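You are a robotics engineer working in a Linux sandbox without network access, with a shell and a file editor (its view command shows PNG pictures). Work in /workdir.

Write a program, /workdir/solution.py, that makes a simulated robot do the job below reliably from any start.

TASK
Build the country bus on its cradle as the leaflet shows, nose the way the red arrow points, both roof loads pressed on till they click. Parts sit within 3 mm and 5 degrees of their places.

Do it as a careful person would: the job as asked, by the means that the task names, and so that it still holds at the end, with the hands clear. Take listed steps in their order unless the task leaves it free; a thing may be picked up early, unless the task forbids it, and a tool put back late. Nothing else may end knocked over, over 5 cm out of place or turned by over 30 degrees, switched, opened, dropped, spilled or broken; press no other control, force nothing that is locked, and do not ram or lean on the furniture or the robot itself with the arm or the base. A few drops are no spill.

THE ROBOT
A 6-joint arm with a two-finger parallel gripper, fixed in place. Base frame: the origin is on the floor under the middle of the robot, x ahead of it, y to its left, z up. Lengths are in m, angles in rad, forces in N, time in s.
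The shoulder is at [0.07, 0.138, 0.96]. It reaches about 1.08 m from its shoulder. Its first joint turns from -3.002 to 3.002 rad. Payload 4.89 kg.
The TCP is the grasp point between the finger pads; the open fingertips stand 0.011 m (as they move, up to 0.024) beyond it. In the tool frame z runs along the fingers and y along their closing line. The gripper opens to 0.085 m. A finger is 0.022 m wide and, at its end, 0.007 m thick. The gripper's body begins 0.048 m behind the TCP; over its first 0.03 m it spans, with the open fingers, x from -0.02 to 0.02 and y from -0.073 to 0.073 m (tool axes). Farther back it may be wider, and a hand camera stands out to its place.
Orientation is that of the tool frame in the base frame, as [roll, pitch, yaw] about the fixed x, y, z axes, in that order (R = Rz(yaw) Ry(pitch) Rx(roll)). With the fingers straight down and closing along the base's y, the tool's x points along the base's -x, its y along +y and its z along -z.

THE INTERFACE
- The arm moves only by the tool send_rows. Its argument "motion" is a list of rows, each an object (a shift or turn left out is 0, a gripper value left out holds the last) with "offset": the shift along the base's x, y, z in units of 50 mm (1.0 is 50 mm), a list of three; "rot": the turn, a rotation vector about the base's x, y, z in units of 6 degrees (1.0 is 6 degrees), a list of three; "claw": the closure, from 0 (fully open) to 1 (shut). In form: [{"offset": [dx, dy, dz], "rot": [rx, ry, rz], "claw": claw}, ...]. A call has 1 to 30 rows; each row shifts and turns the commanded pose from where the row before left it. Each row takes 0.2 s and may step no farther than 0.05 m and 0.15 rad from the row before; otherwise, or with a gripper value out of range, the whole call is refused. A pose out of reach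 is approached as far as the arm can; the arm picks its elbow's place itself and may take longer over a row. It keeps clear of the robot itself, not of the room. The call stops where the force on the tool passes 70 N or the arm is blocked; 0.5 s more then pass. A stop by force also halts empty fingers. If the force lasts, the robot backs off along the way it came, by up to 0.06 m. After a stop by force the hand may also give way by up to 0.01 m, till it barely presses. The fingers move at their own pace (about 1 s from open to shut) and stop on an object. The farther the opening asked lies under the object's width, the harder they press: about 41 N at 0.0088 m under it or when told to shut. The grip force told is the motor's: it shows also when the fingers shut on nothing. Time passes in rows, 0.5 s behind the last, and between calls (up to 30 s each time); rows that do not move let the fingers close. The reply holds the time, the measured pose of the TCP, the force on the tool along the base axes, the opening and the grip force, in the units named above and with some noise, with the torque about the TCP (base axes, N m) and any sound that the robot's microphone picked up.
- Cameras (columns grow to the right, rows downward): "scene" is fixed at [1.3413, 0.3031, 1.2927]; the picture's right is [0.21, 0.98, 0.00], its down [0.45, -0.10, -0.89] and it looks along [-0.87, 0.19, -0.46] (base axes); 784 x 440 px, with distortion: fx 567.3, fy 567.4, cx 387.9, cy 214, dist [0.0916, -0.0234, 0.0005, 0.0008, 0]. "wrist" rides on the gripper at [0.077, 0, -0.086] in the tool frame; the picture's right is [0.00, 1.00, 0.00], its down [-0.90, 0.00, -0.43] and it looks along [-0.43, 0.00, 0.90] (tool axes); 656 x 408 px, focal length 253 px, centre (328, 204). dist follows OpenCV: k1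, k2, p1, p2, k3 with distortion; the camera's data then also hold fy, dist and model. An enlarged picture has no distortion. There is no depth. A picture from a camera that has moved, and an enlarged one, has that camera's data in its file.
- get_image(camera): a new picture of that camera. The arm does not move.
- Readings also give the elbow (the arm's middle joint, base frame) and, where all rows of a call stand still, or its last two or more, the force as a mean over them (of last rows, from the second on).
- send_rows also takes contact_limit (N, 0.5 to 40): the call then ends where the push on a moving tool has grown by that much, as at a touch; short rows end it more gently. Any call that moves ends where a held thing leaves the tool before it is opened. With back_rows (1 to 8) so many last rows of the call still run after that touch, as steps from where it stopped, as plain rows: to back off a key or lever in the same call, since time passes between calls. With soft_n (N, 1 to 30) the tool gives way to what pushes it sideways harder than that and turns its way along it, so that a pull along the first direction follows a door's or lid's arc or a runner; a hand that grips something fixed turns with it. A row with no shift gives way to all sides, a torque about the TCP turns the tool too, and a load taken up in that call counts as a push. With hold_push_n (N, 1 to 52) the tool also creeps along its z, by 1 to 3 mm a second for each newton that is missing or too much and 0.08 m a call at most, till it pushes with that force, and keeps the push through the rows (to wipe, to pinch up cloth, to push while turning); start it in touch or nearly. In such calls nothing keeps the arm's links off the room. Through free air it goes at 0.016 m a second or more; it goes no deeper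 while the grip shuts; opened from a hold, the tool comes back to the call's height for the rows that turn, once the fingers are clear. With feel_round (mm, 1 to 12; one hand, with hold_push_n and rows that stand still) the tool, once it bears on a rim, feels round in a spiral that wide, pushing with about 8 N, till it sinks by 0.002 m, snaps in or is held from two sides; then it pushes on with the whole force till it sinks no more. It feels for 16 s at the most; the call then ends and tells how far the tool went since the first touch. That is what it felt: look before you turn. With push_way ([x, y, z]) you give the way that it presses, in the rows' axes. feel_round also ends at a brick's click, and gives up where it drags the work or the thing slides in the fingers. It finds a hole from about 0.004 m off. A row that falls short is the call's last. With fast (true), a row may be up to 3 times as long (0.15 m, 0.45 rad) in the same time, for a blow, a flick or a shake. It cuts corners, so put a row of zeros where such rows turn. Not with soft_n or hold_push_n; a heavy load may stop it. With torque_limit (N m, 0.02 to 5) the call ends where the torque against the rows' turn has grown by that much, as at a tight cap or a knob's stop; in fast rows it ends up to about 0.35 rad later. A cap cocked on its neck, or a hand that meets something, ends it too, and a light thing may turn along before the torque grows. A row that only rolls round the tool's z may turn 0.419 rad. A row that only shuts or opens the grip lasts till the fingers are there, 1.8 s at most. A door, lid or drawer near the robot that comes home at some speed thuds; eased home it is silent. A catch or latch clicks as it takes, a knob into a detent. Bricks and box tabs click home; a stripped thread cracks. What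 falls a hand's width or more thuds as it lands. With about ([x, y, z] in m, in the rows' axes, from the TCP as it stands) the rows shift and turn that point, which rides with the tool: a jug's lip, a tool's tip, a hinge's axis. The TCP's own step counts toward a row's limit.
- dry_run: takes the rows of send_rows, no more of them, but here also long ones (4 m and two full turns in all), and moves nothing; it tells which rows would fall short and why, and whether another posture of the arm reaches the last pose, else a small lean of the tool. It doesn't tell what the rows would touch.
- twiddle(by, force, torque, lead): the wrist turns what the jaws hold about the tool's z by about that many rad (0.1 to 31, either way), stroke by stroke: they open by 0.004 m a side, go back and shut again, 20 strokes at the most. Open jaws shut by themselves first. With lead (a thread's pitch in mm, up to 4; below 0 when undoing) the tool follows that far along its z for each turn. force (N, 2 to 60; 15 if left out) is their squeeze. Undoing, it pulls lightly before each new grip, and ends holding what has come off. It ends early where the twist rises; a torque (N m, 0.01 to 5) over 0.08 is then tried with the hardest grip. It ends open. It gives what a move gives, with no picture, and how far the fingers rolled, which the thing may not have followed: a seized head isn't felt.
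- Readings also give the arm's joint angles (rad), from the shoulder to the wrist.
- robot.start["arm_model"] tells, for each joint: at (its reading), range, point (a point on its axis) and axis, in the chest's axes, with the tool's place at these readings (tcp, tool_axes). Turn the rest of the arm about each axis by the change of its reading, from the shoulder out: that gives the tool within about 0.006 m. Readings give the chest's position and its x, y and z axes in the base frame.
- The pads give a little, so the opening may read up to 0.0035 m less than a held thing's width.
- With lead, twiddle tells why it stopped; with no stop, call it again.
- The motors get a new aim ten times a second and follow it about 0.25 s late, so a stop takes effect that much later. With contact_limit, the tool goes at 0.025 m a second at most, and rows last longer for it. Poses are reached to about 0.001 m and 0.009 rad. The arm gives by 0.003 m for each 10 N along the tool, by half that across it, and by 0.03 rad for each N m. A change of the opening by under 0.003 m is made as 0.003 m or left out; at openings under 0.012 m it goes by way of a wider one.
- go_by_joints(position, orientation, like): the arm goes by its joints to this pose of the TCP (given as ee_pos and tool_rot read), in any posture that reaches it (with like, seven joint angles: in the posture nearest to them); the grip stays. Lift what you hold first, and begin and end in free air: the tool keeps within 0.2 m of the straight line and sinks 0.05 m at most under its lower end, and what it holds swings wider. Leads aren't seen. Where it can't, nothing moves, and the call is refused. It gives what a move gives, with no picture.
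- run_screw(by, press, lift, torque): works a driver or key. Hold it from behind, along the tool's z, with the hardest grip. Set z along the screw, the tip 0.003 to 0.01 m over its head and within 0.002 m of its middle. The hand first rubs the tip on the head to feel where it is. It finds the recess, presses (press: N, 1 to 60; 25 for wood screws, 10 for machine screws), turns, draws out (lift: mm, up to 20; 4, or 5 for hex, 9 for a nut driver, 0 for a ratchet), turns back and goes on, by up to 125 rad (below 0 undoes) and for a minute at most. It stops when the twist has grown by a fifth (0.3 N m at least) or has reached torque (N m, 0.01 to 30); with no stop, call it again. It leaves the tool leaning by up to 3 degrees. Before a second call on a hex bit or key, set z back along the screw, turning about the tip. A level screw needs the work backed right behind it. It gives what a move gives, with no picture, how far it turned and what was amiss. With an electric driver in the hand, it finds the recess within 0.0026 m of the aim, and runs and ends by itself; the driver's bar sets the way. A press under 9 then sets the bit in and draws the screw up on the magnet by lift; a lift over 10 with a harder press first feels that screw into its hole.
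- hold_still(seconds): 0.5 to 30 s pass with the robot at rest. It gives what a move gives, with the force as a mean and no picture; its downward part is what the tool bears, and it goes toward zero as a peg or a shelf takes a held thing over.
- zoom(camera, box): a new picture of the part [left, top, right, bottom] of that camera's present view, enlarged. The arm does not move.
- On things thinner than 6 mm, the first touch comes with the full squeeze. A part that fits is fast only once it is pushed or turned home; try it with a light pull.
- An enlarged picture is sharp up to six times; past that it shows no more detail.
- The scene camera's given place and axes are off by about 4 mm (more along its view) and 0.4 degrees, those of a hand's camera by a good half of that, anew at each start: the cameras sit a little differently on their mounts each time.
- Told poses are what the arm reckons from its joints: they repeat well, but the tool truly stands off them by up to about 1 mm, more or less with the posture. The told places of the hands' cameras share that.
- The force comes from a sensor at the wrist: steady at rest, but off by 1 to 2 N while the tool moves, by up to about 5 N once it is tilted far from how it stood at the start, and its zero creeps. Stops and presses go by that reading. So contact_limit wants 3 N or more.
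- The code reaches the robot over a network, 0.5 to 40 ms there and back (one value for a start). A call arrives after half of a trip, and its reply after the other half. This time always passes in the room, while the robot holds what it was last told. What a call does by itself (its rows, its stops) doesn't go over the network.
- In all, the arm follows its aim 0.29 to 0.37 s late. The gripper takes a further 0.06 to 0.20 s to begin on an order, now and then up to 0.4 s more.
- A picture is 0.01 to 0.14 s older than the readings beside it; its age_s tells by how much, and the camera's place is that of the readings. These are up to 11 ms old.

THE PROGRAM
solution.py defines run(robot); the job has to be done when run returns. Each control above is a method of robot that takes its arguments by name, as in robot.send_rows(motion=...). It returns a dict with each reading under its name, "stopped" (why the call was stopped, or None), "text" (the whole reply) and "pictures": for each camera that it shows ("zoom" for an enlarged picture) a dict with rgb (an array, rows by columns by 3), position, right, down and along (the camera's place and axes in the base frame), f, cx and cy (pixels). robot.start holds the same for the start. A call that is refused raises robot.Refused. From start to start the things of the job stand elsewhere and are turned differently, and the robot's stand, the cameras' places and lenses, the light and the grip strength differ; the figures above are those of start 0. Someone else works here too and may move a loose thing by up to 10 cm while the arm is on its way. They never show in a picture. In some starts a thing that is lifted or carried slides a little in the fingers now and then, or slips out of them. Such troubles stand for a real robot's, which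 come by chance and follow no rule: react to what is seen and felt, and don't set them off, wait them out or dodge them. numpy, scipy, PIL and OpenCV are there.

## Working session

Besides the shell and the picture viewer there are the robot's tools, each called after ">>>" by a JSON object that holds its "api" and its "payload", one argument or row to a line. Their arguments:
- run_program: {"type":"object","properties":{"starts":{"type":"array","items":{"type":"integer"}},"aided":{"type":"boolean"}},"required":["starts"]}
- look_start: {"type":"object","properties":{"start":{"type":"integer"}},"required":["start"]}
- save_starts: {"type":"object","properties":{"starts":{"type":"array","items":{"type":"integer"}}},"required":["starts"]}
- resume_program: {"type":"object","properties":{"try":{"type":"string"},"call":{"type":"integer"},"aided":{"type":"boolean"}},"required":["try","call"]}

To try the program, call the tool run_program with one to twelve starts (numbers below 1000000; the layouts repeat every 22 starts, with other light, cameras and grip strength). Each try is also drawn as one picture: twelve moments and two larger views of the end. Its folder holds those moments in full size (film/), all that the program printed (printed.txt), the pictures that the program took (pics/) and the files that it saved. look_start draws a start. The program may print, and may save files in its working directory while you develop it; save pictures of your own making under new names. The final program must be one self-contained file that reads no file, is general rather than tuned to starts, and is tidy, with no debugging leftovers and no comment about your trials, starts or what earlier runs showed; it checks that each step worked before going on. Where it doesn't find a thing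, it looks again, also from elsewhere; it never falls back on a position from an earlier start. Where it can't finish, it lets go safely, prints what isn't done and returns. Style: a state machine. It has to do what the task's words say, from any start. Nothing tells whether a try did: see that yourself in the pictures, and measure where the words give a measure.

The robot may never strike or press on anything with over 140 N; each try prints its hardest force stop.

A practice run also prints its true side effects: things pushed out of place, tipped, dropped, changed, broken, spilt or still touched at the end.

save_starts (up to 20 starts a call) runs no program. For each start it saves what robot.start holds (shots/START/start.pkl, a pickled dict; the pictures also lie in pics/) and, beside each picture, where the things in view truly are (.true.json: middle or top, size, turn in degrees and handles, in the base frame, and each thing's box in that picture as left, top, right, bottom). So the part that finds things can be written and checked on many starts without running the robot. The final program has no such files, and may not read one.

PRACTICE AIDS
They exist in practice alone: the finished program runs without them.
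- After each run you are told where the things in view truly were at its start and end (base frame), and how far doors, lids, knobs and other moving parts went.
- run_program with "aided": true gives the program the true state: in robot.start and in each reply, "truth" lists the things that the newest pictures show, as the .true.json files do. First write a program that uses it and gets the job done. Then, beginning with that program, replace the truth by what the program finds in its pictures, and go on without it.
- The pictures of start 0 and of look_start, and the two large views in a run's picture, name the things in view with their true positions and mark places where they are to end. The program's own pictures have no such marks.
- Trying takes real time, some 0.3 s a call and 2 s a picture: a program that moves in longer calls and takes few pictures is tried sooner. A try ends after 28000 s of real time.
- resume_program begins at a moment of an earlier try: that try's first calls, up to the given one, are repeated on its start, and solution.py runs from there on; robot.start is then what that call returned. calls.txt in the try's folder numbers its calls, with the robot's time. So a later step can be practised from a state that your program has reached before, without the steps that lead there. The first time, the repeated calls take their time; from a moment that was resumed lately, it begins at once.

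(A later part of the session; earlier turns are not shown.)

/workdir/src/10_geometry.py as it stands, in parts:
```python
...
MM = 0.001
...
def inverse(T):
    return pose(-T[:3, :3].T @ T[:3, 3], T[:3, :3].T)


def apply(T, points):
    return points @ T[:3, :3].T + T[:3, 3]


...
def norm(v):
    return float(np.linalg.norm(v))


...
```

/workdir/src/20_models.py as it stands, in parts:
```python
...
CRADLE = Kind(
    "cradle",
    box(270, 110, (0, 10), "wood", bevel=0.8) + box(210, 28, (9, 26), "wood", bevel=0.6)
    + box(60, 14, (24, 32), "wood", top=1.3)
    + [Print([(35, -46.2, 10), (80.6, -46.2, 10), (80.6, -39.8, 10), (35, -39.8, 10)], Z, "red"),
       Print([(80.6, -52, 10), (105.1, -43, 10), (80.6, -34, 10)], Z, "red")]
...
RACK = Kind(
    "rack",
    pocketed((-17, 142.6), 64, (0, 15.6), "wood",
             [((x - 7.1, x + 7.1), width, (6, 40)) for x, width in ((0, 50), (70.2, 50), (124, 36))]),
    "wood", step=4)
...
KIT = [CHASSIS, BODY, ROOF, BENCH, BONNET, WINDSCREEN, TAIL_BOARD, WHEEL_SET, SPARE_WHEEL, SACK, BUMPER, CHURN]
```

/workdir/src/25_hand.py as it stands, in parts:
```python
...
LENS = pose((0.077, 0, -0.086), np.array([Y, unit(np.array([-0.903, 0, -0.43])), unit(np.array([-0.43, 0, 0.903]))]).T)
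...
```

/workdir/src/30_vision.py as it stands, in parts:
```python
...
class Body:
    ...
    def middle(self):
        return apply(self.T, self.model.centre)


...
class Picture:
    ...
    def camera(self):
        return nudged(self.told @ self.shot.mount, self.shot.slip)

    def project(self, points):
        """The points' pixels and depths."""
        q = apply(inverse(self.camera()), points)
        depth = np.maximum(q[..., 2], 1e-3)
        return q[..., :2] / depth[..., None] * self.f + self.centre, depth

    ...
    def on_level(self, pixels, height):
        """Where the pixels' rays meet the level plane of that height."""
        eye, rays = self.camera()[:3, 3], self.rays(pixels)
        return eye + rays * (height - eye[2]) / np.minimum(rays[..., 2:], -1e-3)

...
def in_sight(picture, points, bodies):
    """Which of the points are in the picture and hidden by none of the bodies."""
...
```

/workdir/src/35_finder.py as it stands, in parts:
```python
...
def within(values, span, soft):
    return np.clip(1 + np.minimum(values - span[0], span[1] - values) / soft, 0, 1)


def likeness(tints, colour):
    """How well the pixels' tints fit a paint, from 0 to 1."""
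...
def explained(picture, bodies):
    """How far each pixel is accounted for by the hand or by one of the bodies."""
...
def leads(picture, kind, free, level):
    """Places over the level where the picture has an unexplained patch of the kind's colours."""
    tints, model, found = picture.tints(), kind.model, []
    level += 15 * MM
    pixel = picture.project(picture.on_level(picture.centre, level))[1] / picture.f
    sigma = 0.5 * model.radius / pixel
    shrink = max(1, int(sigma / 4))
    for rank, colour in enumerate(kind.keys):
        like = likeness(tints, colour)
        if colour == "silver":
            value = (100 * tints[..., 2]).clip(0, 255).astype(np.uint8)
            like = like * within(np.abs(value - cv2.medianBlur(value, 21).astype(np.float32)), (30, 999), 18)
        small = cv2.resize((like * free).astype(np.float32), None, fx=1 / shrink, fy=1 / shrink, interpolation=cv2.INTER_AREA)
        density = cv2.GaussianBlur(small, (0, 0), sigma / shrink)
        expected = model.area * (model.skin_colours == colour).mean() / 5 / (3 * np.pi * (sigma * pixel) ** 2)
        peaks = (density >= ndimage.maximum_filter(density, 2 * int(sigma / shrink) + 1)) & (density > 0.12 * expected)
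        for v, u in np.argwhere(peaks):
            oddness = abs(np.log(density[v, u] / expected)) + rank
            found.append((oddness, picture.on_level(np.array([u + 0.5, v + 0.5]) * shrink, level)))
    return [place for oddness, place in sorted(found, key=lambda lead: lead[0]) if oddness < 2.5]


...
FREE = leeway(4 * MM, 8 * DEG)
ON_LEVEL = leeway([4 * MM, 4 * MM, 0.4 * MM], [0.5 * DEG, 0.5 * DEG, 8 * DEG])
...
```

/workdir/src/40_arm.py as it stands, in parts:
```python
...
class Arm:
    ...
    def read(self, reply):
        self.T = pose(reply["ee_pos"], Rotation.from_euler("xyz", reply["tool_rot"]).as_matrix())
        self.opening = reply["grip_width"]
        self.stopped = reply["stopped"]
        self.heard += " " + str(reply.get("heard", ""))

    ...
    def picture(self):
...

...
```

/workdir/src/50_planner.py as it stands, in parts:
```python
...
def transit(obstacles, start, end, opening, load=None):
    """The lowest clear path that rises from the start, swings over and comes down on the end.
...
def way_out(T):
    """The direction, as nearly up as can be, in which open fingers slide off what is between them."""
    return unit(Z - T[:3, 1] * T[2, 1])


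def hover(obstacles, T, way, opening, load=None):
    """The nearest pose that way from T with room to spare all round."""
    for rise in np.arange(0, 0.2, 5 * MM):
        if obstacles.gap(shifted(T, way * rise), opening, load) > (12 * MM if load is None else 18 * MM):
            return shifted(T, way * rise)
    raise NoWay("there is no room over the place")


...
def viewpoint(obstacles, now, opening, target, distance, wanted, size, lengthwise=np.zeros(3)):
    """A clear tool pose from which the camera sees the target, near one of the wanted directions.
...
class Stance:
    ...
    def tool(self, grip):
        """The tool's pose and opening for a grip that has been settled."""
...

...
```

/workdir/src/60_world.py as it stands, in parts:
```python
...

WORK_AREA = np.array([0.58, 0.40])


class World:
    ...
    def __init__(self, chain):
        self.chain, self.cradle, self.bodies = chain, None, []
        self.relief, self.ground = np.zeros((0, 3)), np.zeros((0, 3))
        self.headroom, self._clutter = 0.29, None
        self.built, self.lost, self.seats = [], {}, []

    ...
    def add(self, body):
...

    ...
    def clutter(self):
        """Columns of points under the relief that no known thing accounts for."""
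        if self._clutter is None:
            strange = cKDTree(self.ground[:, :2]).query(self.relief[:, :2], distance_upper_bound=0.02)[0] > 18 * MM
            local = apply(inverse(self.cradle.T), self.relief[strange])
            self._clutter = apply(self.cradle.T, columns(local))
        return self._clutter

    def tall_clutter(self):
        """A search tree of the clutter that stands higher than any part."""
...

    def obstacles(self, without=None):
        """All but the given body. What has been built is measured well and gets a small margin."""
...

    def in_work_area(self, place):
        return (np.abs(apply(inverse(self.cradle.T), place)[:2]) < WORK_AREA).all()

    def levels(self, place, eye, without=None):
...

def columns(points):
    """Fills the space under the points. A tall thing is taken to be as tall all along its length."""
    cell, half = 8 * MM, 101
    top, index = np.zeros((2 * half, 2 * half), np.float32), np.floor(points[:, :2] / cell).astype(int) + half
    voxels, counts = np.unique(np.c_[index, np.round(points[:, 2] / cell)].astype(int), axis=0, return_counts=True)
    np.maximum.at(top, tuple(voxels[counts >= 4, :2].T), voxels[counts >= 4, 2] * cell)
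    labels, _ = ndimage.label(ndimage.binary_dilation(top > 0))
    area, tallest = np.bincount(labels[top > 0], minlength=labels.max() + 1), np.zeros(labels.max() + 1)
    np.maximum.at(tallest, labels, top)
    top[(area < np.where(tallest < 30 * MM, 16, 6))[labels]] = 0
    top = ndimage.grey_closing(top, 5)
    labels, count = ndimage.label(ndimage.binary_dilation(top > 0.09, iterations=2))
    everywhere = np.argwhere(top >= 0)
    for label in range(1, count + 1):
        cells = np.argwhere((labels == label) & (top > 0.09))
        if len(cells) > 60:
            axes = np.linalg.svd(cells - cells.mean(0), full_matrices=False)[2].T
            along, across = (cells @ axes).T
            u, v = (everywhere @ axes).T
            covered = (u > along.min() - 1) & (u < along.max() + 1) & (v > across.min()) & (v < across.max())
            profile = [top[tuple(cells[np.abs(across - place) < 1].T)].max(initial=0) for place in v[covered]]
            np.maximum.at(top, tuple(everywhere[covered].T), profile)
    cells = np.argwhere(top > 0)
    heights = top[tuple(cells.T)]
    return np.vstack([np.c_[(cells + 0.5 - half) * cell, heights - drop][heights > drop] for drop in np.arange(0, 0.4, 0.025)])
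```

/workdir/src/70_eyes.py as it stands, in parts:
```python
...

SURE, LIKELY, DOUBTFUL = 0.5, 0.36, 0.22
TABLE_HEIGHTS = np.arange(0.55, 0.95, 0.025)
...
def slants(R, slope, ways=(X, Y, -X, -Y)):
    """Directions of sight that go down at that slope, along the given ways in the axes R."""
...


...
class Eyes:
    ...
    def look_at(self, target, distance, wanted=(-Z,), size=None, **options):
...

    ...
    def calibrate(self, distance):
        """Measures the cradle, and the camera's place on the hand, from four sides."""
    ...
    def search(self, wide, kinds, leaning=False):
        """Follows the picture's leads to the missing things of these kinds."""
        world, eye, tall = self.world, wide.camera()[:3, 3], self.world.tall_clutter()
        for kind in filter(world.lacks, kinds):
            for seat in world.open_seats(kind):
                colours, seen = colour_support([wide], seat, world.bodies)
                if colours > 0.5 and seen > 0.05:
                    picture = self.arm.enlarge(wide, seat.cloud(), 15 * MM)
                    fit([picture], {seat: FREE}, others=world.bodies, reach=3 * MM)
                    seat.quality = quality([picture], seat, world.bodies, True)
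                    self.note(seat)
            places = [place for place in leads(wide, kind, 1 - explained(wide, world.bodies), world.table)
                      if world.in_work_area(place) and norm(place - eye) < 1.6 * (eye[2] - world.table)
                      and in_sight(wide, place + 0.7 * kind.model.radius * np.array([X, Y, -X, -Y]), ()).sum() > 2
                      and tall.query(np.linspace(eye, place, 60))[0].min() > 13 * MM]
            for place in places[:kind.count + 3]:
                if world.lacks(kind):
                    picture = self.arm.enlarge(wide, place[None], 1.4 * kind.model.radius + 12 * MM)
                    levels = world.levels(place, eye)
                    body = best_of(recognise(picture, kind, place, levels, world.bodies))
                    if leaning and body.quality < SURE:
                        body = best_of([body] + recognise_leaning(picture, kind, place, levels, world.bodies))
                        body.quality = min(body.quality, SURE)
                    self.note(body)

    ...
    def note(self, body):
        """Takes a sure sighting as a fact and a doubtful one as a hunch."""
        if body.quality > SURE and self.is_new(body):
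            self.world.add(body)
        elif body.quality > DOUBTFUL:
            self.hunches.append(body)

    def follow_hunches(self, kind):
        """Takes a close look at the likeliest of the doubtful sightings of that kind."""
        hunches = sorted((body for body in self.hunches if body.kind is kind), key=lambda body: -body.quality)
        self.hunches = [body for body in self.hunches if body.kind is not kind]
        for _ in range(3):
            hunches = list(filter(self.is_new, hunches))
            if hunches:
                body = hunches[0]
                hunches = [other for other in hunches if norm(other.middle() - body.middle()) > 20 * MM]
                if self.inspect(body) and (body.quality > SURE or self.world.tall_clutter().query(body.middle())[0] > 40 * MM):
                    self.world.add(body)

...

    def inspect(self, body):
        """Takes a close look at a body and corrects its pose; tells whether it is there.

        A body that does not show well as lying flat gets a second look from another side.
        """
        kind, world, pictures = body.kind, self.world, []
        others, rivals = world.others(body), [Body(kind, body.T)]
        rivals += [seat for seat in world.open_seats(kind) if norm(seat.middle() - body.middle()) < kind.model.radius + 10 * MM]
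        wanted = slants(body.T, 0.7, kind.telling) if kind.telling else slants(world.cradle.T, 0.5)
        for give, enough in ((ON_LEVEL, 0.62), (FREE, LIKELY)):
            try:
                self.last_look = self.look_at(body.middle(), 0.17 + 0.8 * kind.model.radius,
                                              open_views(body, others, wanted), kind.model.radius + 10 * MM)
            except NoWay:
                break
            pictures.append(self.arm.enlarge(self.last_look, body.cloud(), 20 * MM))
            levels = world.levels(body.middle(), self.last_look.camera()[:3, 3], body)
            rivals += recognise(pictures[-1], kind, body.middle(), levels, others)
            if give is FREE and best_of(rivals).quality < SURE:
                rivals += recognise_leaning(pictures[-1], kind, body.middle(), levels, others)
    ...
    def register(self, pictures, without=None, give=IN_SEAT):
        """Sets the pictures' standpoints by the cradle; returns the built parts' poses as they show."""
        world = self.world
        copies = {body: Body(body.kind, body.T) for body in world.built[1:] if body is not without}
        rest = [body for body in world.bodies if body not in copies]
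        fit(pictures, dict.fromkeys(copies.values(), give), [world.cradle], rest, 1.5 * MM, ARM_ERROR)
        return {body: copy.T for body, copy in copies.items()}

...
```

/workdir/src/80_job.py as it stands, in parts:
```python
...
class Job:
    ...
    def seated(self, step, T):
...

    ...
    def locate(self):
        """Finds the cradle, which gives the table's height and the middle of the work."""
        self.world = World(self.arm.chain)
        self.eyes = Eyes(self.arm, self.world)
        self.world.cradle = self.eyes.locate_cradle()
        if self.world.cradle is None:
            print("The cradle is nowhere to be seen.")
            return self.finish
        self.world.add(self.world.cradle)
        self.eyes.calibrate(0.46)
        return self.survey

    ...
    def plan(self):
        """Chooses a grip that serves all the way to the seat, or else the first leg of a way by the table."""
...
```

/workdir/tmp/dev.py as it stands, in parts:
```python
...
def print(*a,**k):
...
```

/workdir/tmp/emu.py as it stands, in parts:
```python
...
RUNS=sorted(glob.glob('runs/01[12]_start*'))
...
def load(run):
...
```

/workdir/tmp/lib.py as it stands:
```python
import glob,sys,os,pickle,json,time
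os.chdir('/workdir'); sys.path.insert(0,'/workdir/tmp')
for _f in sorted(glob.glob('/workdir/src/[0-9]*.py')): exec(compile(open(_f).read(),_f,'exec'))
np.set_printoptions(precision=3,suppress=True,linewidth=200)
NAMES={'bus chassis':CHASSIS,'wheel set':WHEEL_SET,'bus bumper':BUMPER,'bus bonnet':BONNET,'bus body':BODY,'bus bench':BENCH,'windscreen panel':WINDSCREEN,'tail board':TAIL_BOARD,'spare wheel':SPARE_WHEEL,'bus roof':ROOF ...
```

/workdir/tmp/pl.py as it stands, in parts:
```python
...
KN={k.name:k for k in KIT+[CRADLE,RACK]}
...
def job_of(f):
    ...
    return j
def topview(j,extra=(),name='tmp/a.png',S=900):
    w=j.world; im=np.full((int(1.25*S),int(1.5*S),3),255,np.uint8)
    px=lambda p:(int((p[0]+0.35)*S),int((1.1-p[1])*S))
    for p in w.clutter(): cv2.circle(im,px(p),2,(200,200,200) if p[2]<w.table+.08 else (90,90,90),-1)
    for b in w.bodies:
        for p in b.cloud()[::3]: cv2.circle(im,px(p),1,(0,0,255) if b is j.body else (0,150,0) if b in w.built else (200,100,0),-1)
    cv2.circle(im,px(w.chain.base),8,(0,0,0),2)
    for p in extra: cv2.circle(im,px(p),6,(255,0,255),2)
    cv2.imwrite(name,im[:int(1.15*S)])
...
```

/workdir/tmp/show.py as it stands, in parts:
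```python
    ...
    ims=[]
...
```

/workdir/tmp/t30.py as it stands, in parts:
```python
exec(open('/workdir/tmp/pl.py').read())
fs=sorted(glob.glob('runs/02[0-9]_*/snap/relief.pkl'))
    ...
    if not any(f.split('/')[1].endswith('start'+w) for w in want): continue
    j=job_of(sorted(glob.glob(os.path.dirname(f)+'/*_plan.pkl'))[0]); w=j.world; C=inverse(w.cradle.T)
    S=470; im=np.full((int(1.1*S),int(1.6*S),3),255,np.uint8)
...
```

```bash
cd /workdir && cat > tmp/t41.py <<'EOF'
exec(open('/workdir/tmp/emu.py').read())
import collections
def leads2(picture, kind, free, level):
    tints, model, found = picture.tints(), kind.model, []
    level += 15 * MM
    pixel = picture.project(picture.on_level(picture.centre, level))[1] / picture.f
    sigma = 0.5 * model.radius / pixel
    shrink = max(1, int(sigma / 4))
    for rank, colour in enumerate(kind.keys):
        like = likeness(tints, colour)
        if colour == "silver":
            value = (100 * tints[..., 2]).clip(0, 255).astype(np.uint8)
            like = like * within(np.abs(value - cv2.medianBlur(value, 21).astype(np.float32)), (30, 999), 18)
        small = cv2.resize((like * free).astype(np.float32), None, fx=1 / shrink, fy=1 / shrink, interpolation=cv2.INTER_AREA)
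        density = cv2.GaussianBlur(small, (0, 0), sigma / shrink)
        around = cv2.GaussianBlur(small, (0, 0), 3*sigma / shrink)
        allb = cv2.GaussianBlur(cv2.resize(like.astype(np.float32), None, fx=1 / shrink, fy=1 / shrink, interpolation=cv2.INTER_AREA), (0, 0), 3*sigma / shrink)
        expected = model.area * (model.skin_colours == colour).mean() / 5 / (3 * np.pi * (sigma * pixel) ** 2)
        peaks = (density >= ndimage.maximum_filter(density, 2 * int(sigma / shrink) + 1)) & (density > 0.12 * expected)
        for v, u in np.argwhere(peaks):
            oddness = abs(np.log(density[v, u] / expected)) + rank
            if oddness<2.5: found.append((oddness, around[v,u]/density[v,u], allb[v,u]/density[v,u],*picture.on_level(np.array([u + 0.5, v + 0.5]) * shrink, level)))
    return np.array(found).reshape(-1,6)
R=collections.defaultdict(list)
for run in RUNS:
    D,shots,bodies=load(run); cr=[b for b in bodies if b.kind is CRADLE][0]; table=cr.T[2,3]
    for s in shots:
        if s.big is None: continue
        w=s.wide; eye=w.camera()[:3,3]
        for i,kind in enumerate(KIT):
            known=[b for b in bodies if b.kind in [CRADLE,RACK]+KIT[:i]]
            L=leads2(w,kind,1-explained(w,known),table)
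            ok=[(np.abs(apply(inverse(cr.T),p)[:2])<WORK_AREA).all() and norm(p-eye)<1.6*(eye[2]-table) and in_sight(w,p+0.7*kind.model.radius*np.array([X,Y,-X,-Y]),()).sum()>2 for p in L[:,3:]]
            L=L[np.array(ok,bool)]
            for b in bodies:
                if b.kind is kind and len(L):
                    hit=np.linalg.norm((L[:,3:]-b.middle())[:,:2],axis=1)<.012+.5*kind.model.radius
                    if hit.any(): R[kind.name].append((L[:,:3],hit))
pickle.dump(dict(R),open('tmp/leads.pkl','wb'))
for k,v in R.items():
    n=K[k].count+3; row=[]
    for wt in ([1,0,0],[1,1,0],[1,2,0],[1,4,0],[1,0,1],[1,0,2],[1,0,4]):
        row.append(np.mean([np.argmax(h[np.argsort(L@wt)])<n for L,h in v]))
    print(f'{k:12s} n {len(v):3d} leads {np.mean([len(h) for _,h in v]):5.1f}',np.round(row,2))
EOF
OMP_NUM_THREADS=1 timeout 560 python3 tmp/t41.py
```

```text
chassis      n  27 leads   2.4 [1. 1. 1. 1. 1. 1. 1.]
body         n  24 leads   1.2 [1. 1. 1. 1. 1. 1. 1.]
bench        n  91 leads   4.7 [1. 1. 1. 1. 1. 1. 1.]
windscreen   n  30 leads   5.6 [1. 1. 1. 1. 1. 1. 1.]
tail board   n  25 leads   1.5 [1. 1. 1. 1. 1. 1. 1.]
wheel set    n  61 leads  15.5 [0.89 0.85 0.8  0.8  0.92 0.89 0.82]
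spare wheel  n  32 leads  34.7 [0.34 0.5  0.5  0.5  0.56 0.53 0.56]
sack         n  34 leads  10.3 [0.97 1.   1.   1.   0.94 0.94 0.94]
churn        n  28 leads  21.0 [0.68 0.79 0.82 0.93 0.79 0.86 0.93]
bonnet       n  25 leads   2.2 [1. 1. 1. 1. 1. 1. 1.]
bumper       n  36 leads  28.0 [0.75 0.86 0.89 0.94 0.72 0.75 0.72]
roof         n  30 leads   3.0 [1. 1. 1. 1. 1. 1. 1.]
```

```bash
cd /workdir && cat > tmp/t42.py <<'EOF'
exec(open('/workdir/tmp/pl.py').read())
P=[];B=[]
for f in sorted(glob.glob('runs/0*/snap/relief.pkl')):
    pl=sorted(glob.glob(os.path.dirname(f)+'/*_plan.pkl'))
    if not pl: continue
    try: d=pickle.load(open(pl[0],'rb')); C=inverse(d['bodies'][0][1])
    except Exception as e: continue
    p=apply(C,pickle.load(open(f,'rb'))['relief'].astype(float)); P.append(p[p[:,0]<-.3])
    for g in pl:
        d=pickle.load(open(g,'rb')); n,T,q=d['bodies'][d['body']]; B.append((*apply(C,apply(T,KN[n].model.centre))[:2],))
P=np.vstack(P); B=np.array(B); print(len(B),'picked parts x range',np.sort(B[:,0])[:8],np.sort(B[:,0])[-8:],'y',B[:,1].min(),B[:,1].max())
S=1300
def hist(a,b,ra,rb):
    H=np.histogram2d(b,a,[int((rb[1]-rb[0])*S/2),int((ra[1]-ra[0])*S/2)],[rb,ra])[0][::-1]
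    return cv2.resize((255-np.clip(np.log1p(H)*55,0,255)).astype(np.uint8),None,fx=2,fy=2,interpolation=0)
top=hist(P[:,0],P[:,1],(-.8,-.3),(-.3,.45)); m=np.abs(P[:,1])<.1
side=hist(P[m,0],P[m,2],(-.8,-.3),(0,.75))
im=cv2.cvtColor(np.hstack([top,side]),cv2.COLOR_GRAY2BGR)
for o in (0,top.shape[1]):
    for x in np.arange(-.8,-.3,.1): cv2.putText(im,f'|{x:.1f}',(o+int((x+.8)*S)-2,20),0,.5,(0,0,255))
for z in np.arange(0,.4,.1): cv2.putText(im,f'_{z:.1f}',(im.shape[1]-50,im.shape[0]-int(z*S)),0,.5,(0,0,255))
for y in np.arange(-.2,.45,.1): cv2.putText(im,f'_{y:.1f}',(0,int((.45-y)*S)),0,.5,(0,0,255))
for b in B[B[:,0]<-.3]: cv2.circle(im,(int((b[0]+.8)*S),int((.45-b[1])*S)),3,(0,160,0),-1)
cv2.imwrite('tmp/a.png',im)
EOF
OMP_NUM_THREADS=1 python3 tmp/t42.py
```

```text
987 picked parts x range [-0.47  -0.425 -0.424 -0.4   -0.387 -0.387 -0.382 -0.382] [0.441 0.441 0.463 0.466 0.467 0.471 0.488 0.489] y -0.3740716092079861 0.26243618447970407
```

View /workdir/tmp/a.png

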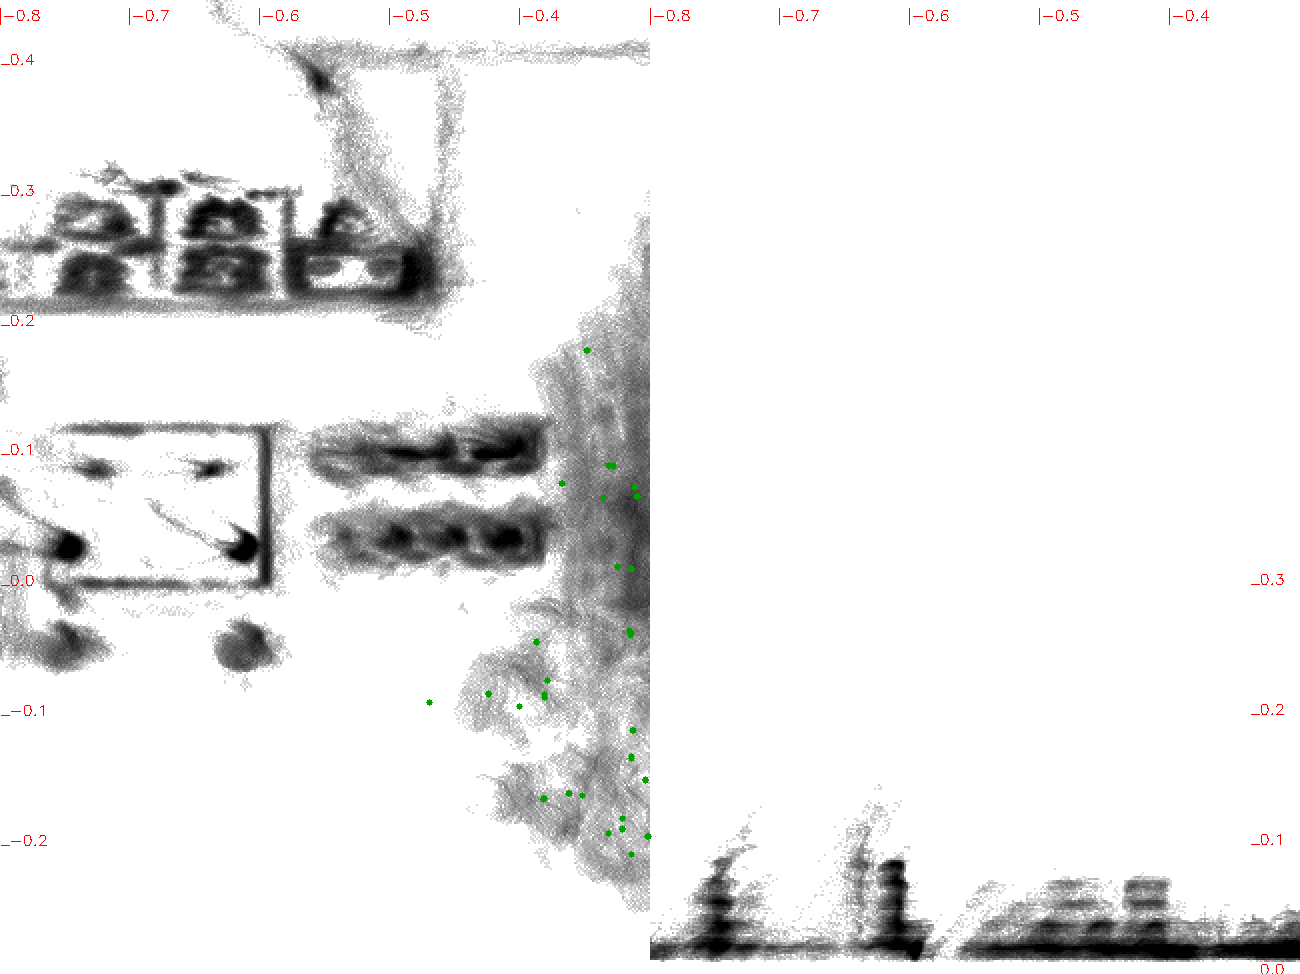

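```bash
cd /workdir && cp -r src tmp/src_027 && python3 - <<'EOF'
def sub(path,a,b):
    s=open(path).read(); assert s.count(a)==1,(path,a,s.count(a)); open(path,'w').write(s.replace(a,b))
W='src/60_world.py'
sub(W,'''WORK_AREA = np.array([0.58, 0.40])
''','''# The corners of the area round the cradle that the survey sees well, and how tall a thing on the table may be.
WORK_AREA = np.array([(-0.58, -0.40), (0.64, 0.40)])
TALLEST = 0.29
''')
sub(W,"self.headroom, self._clutter = 0.29, None","self.headroom, self._clutter = TALLEST, None")
sub(W,'''"""Columns of points under the relief that no known thing accounts for."""''',
      '''"""Columns of points under the relief that no known thing accounts for, and the space that is not surveyed."""''')
sub(W,"apply(self.cradle.T, columns(local))","apply(self.cradle.T, np.vstack([columns(local), unsurveyed()]))")
sub(W,'''        return (np.abs(apply(inverse(self.cradle.T), place)[:2]) < WORK_AREA).all()
''','''        local = apply(inverse(self.cradle.T), place)[:2]
        return (WORK_AREA[0] < local).all() and (local < WORK_AREA[1]).all()
''')
sub(W,'''def columns(points):''','''def unsurveyed():
    """Points on a wall and a lid that shut off the table beyond each end of the work area."""
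    section = [(0.0, height) for height in np.arange(0, TALLEST, 0.015)] + [(out, TALLEST) for out in np.arange(0, 0.3, 0.015)]
    return np.array([(end + np.sign(end) * out, y, height)
                     for end in WORK_AREA[:, 0] for y in np.arange(*WORK_AREA[:, 1], 0.015) for out, height in section])


def columns(points):''')
E='src/70_eyes.py'
sub(E,"SURE, LIKELY, DOUBTFUL = 0.5, 0.36, 0.22","CERTAIN, SURE, LIKELY, DOUBTFUL = 0.62, 0.5, 0.36, 0.22\nFROM_ABOVE = TALLEST + 0.17")
sub(E,'''"""Takes a sure sighting as a fact and a doubtful one as a hunch."""
        if body.quality > SURE and''','''"""Takes a certain sighting as a fact and a doubtful one as a hunch."""
        if body.quality > CERTAIN and''')
sub(E,'''"""Takes a close look at the likeliest of the doubtful sightings of that kind."""''',
      '''"""Inspects the likeliest of the doubtful sightings of that kind; those among strange things from high up."""''')
sub(E,'''                if self.inspect(body) and (body.quality > SURE or self.world.tall_clutter().query(body.middle())[0] > 40 * MM):
                    self.world.add(body)''','''                crowded = cKDTree(world.clutter()).query(body.middle())[0] < 80 * MM
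                if self.inspect(body, FROM_ABOVE if crowded else None) \\
                        and (body.quality > SURE or world.tall_clutter().query(body.middle())[0] > 40 * MM):
                    world.add(body)''')
sub(E,'''        hunches = sorted((body for body in self.hunches if body.kind is kind), key=lambda body: -body.quality)
''','''        world = self.world
        hunches = sorted((body for body in self.hunches if body.kind is kind), key=lambda body: -body.quality)
''')
sub(E,'''    def inspect(self, body):
        """Takes a close look at a body and corrects its pose; tells whether it is there.''','''    def inspect(self, body, distance=None):
        """Looks at a body, closely unless a distance is given, and corrects its pose; tells whether it is there.''')
sub(E,"((ON_LEVEL, 0.62), (FREE, LIKELY))","((ON_LEVEL, CERTAIN), (FREE, LIKELY))")
sub(E,"self.look_at(body.middle(), 0.17 + 0.8 * kind.model.radius,","self.look_at(body.middle(), distance or 0.17 + 0.8 * kind.model.radius,")
sub(E,"places[:kind.count + 3]","places[:kind.count + 4]")
sub('src/80_job.py',"self.eyes.calibrate(0.46)","self.eyes.calibrate(FROM_ABOVE)")
F='src/35_finder.py'
sub(F,'''"""Places over the level where the picture has an unexplained patch of the kind's colours."""''',
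      '''"""Places over the level where the picture has an unexplained patch of the kind's colours, lone patches first."""''')
sub(F,"        density = cv2.GaussianBlur(small, (0, 0), sigma / shrink)\n",
      "        density, around = (cv2.GaussianBlur(small, (0, 0), width * sigma / shrink) for width in (1, 3))\n")
sub(F,'''            found.append((oddness, picture.on_level(np.array([u + 0.5, v + 0.5]) * shrink, level)))
    return [place for oddness, place in sorted(found, key=lambda lead: lead[0]) if oddness < 2.5]''',
'''            if oddness < 2.5:
                place = picture.on_level(np.array([u + 0.5, v + 0.5]) * shrink, level)
                found.append((oddness + 1.5 * around[v, u] / density[v, u], place))
    return [place for _, place in sorted(found, key=lambda lead: lead[0])]''')
sub('src/50_planner.py',"for rise in np.arange(0, 0.2, 5 * MM):","for rise in np.arange(0, 0.35, 5 * MM):")
EOF
cat > tmp/t43.py <<'EOF'
exec(open('/workdir/tmp/pl.py').read())
fence=unsurveyed(); n=0
for f in sorted(glob.glob('runs/02[5-8]_*/snap/*_plan.pkl')):
    d=pickle.load(open(f,'rb')); nm,T,q=d['bodies'][d['body']]; p=apply(inverse(d['bodies'][0][1]),apply(T,KN[nm].model.centre))
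    if -.33<p[0]<.42: continue
    out=[]
    for pts in (fence[:0],fence):
        unsurveyed=lambda: pts
        j=job_of(f); t=time.process_time(); r=j.plan()
        if not j.leg: out.append('none'); continue
        a,g,c=j.leg; tool,o=a.tool(g); s=f'{a.grips.costs[g]+a.best[g]+c.best[g]:.1f} seat={int(j.seated(j.step,c.T))}'
        try:
            ob=j.world.obstacles(); over=hover(ob,tool,way_out(tool),o); transit(ob,j.arm.T,over,o); s+=f' hover {(over-tool)[2,3]*1e3:.0f}'
            v=viewpoint(ob,j.arm.T,.03,j.body.middle(),.17+.8*j.body.model.radius,slants(j.world.cradle.T,.5),j.body.model.radius+.01); s+=f' eye {norm(apply(v,LENS[:3,3])-j.body.middle()):.2f}'
        except NoWay as e: s+=' '+str(e)
        out.append(s+f' {time.process_time()-t:.0f}s')
    print(f.split('/')[1],nm,np.round(p[:2],2),' | '.join(out),flush=True)
EOF
OMP_NUM_THREADS=1 timeout 570 python3 tmp/t43.py
```

```text
025_start1031 sack [ 0.42 -0.01] 0.5 seat=1 hover 35 eye 0.19 2s | 0.5 seat=1 hover 35 eye 0.19 2s
025_start1047 body [0.43 0.  ] 1.8 seat=1 hover 40 eye 0.25 2s | 1.8 seat=1 hover 40 eye 0.25 1s
025_start1047 roof [-0.34  0.07] 1.5 seat=1 hover 45 eye 0.25 1s | 1.5 seat=1 hover 45 eye 0.25 1s
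025_start1061 bumper [-0.38 -0.07] 1.0 seat=1 hover 20 eye 0.19 1s | 1.0 seat=1 hover 20 eye 0.19 1s
025_start132 bonnet [-0.35 -0.16] 0.0 seat=1 hover 35 eye 0.20 0s | 0.0 seat=1 hover 35 eye 0.20 0s
025_start132 bench [ 0.44 -0.07] 0.3 seat=1 hover 40 eye 0.20 0s | 0.3 seat=1 hover 40 eye 0.20 0s
026_start136 bonnet [-0.38 -0.08] 0.0 seat=1 hover 35 eye 0.20 0s | 0.0 seat=1 hover 35 eye 0.20 0s
026_start137 bumper [-0.38 -0.07] 0.8 seat=1 hover 20 eye 0.19 0s | 0.8 seat=1 hover 20 eye 0.19 0s
026_start138 bench [0.42 0.01] 0.2 seat=1 hover 35 eye 0.20 0s | 0.2 seat=1 hover 35 eye 0.20 0s
026_start139 wheel set [-0.36 -0.16] 0.0 seat=1 hover 45 eye 0.20 0s | 0.0 seat=1 hover 45 eye 0.20 0s
026_start139 bumper [-0.35  0.18] 0.9 seat=1 hover 20 eye 0.19 0s | 0.9 seat=1 hover 20 eye 0.19 0s
026_start139 body [ 0.42 -0.11] 0.0 seat=1 hover 35 eye 0.25 0s | 0.0 seat=1 hover 35 eye 0.25 0s
026_start140 body [ 0.44 -0.13] 0.0 seat=1 hover 40 eye 0.25 0s | 0.0 seat=1 hover 40 eye 0.25 0s
026_start141 bonnet [-0.33 -0.19] 0.0 seat=1 hover 35 eye 0.20 0s | 0.0 seat=1 hover 35 eye 0.20 0s
026_start142 wheel set [-0.39 -0.04] 0.0 seat=1 hover 45 eye 0.20 0s | 0.0 seat=1 hover 45 eye 0.20 0s
026_start142 wheel set [-0.47 -0.09] 0.0 seat=1 hover 45 eye 0.20 0s | 0.0 seat=1 hover 45 eye 0.20 0s
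026_start142 bench [ 0.47 -0.08] 3.3 seat=1 hover 40 eye 0.20 0s | 3.3 seat=1 hover 40 eye 0.20 0s
026_start143 bumper [-0.42 -0.08] 0.8 seat=1 hover 20 eye 0.19 0s | 0.8 seat=1 hover 20 eye 0.19 0s
026_start143 bench [ 0.49 -0.14] 1.3 seat=1 hover 40 eye 0.20 0s | 1.3 seat=1 hover 40 eye 0.20 0s
026_start143 roof [-0.33  0.09] 2.3 seat=1 hover 35 eye 0.25 2s | 2.3 seat=1 hover 35 eye 0.25 2s
026_start144 bumper [-0.37  0.08] 1.4 seat=1 hover 35 eye 0.19 1s | 1.4 seat=1 hover 35 eye 0.19 1s
026_start144 body [0.42 0.  ] 0.1 seat=1 hover 40 eye 0.25 0s | 0.1 seat=1 hover 40 eye 0.25 0s
028_start146 wheel set [-0.38 -0.16] 0.0 seat=1 hover 45 eye 0.20 0s | 0.0 seat=1 hover 45 eye 0.20 0s
```

```bash
cd /workdir && cat build.sh && ls && ls src && wc -l src/* && diff -r src tmp/src_027 | head -300
```

```text
#!/bin/bash
# usage: build.sh [extra.py]  -> solution.py from src/*.py (+ an extra dev file)
cd /workdir
cat src/[0-9]*.py > solution.py
if [ -n "$1" ]; then printf '\n\n' >> solution.py; cat "$1" >> solution.py; fi
python3 -m py_compile solution.py && wc -l solution.py
__pycache__
build.sh
dev.py
pics
runs
shots
solution.py
src
start0
tmp
10_geometry.py
20_models.py
25_hand.py
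30_vision.py
35_finder.py
37_stereo.py
40_arm.py
50_planner.py
60_world.py
70_eyes.py
80_job.py
   321 src/10_geometry.py
   193 src/20_models.py
    39 src/25_hand.py
   290 src/30_vision.py
   275 src/35_finder.py
    28 src/37_stereo.py
   166 src/40_arm.py
   344 src/50_planner.py
   148 src/60_world.py
   294 src/70_eyes.py
   468 src/80_job.py
  2566 total
diff -r src/35_finder.py tmp/src_027/35_finder.py
53c53
<     """Places over the level where the picture has an unexplained patch of the kind's colours, lone patches first."""
---
>     """Places over the level where the picture has an unexplained patch of the kind's colours."""
65c65
<         density, around = (cv2.GaussianBlur(small, (0, 0), width * sigma / shrink) for width in (1, 3))
---
>         density = cv2.GaussianBlur(small, (0, 0), sigma / shrink)
70,73c70,71
<             if oddness < 2.5:
<                 place = picture.on_level(np.array([u + 0.5, v + 0.5]) * shrink, level)
<                 found.append((oddness + 1.5 * around[v, u] / density[v, u], place))
<     return [place for _, place in sorted(found, key=lambda lead: lead[0])]
---
>             found.append((oddness, picture.on_level(np.array([u + 0.5, v + 0.5]) * shrink, level)))
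>     return [place for oddness, place in sorted(found, key=lambda lead: lead[0]) if oddness < 2.5]
diff -r src/50_planner.py tmp/src_027/50_planner.py
98c98
<     for rise in np.arange(0, 0.35, 5 * MM):
---
>     for rise in np.arange(0, 0.2, 5 * MM):
diff -r src/60_world.py tmp/src_027/60_world.py
5,7c5
< # The corners of the area round the cradle that the survey sees well, and how tall a thing on the table may be.
< WORK_AREA = np.array([(-0.58, -0.40), (0.64, 0.40)])
< TALLEST = 0.29
---
> WORK_AREA = np.array([0.58, 0.40])
16c14
<         self.headroom, self._clutter = TALLEST, None
---
>         self.headroom, self._clutter = 0.29, None
59c57
<         """Columns of points under the relief that no known thing accounts for, and the space that is not surveyed."""
---
>         """Columns of points under the relief that no known thing accounts for."""
63c61
<             self._clutter = apply(self.cradle.T, np.vstack([columns(local), unsurveyed()]))
---
>             self._clutter = apply(self.cradle.T, columns(local))
80,81c78
<         local = apply(inverse(self.cradle.T), place)[:2]
<         return (WORK_AREA[0] < local).all() and (local < WORK_AREA[1]).all()
---
>         return (np.abs(apply(inverse(self.cradle.T), place)[:2]) < WORK_AREA).all()
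115,121d111
< 
< 
< def unsurveyed():
<     """Points on a wall and a lid that shut off the table beyond each end of the work area."""
<     section = [(0.0, height) for height in np.arange(0, TALLEST, 0.015)] + [(out, TALLEST) for out in np.arange(0, 0.3, 0.015)]
<     return np.array([(end + np.sign(end) * out, y, height)
<                      for end in WORK_AREA[:, 0] for y in np.arange(*WORK_AREA[:, 1], 0.015) for out, height in section])
diff -r src/70_eyes.py tmp/src_027/70_eyes.py
5,6c5
< CERTAIN, SURE, LIKELY, DOUBTFUL = 0.62, 0.5, 0.36, 0.22
< FROM_ABOVE = TALLEST + 0.17
---
> SURE, LIKELY, DOUBTFUL = 0.5, 0.36, 0.22
124c123
<             for place in places[:kind.count + 4]:
---
>             for place in places[:kind.count + 3]:
139,140c138,139
<         """Takes a certain sighting as a fact and a doubtful one as a hunch."""
<         if body.quality > CERTAIN and self.is_new(body):
---
>         """Takes a sure sighting as a fact and a doubtful one as a hunch."""
>         if body.quality > SURE and self.is_new(body):
146,147c145
<         """Inspects the likeliest of the doubtful sightings of that kind; those among strange things from high up."""
<         world = self.world
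---
>         """Takes a close look at the likeliest of the doubtful sightings of that kind."""
155,158c153,154
<                 crowded = cKDTree(world.clutter()).query(body.middle())[0] < 80 * MM
<                 if self.inspect(body, FROM_ABOVE if crowded else None) \
<                         and (body.quality > SURE or world.tall_clutter().query(body.middle())[0] > 40 * MM):
<                     world.add(body)
---
>                 if self.inspect(body) and (body.quality > SURE or self.world.tall_clutter().query(body.middle())[0] > 40 * MM):
>                     self.world.add(body)
175,176c171,172
<     def inspect(self, body, distance=None):
<         """Looks at a body, closely unless a distance is given, and corrects its pose; tells whether it is there.
---
>     def inspect(self, body):
>         """Takes a close look at a body and corrects its pose; tells whether it is there.
184c180
<         for give, enough in ((ON_LEVEL, CERTAIN), (FREE, LIKELY)):
---
>         for give, enough in ((ON_LEVEL, 0.62), (FREE, LIKELY)):
186c182
<                 self.last_look = self.look_at(body.middle(), distance or 0.17 + 0.8 * kind.model.radius,
---
>                 self.last_look = self.look_at(body.middle(), 0.17 + 0.8 * kind.model.radius,
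diff -r src/80_job.py tmp/src_027/80_job.py
164c164
<         self.eyes.calibrate(FROM_ABOVE)
---
>         self.eyes.calibrate(0.46)
```

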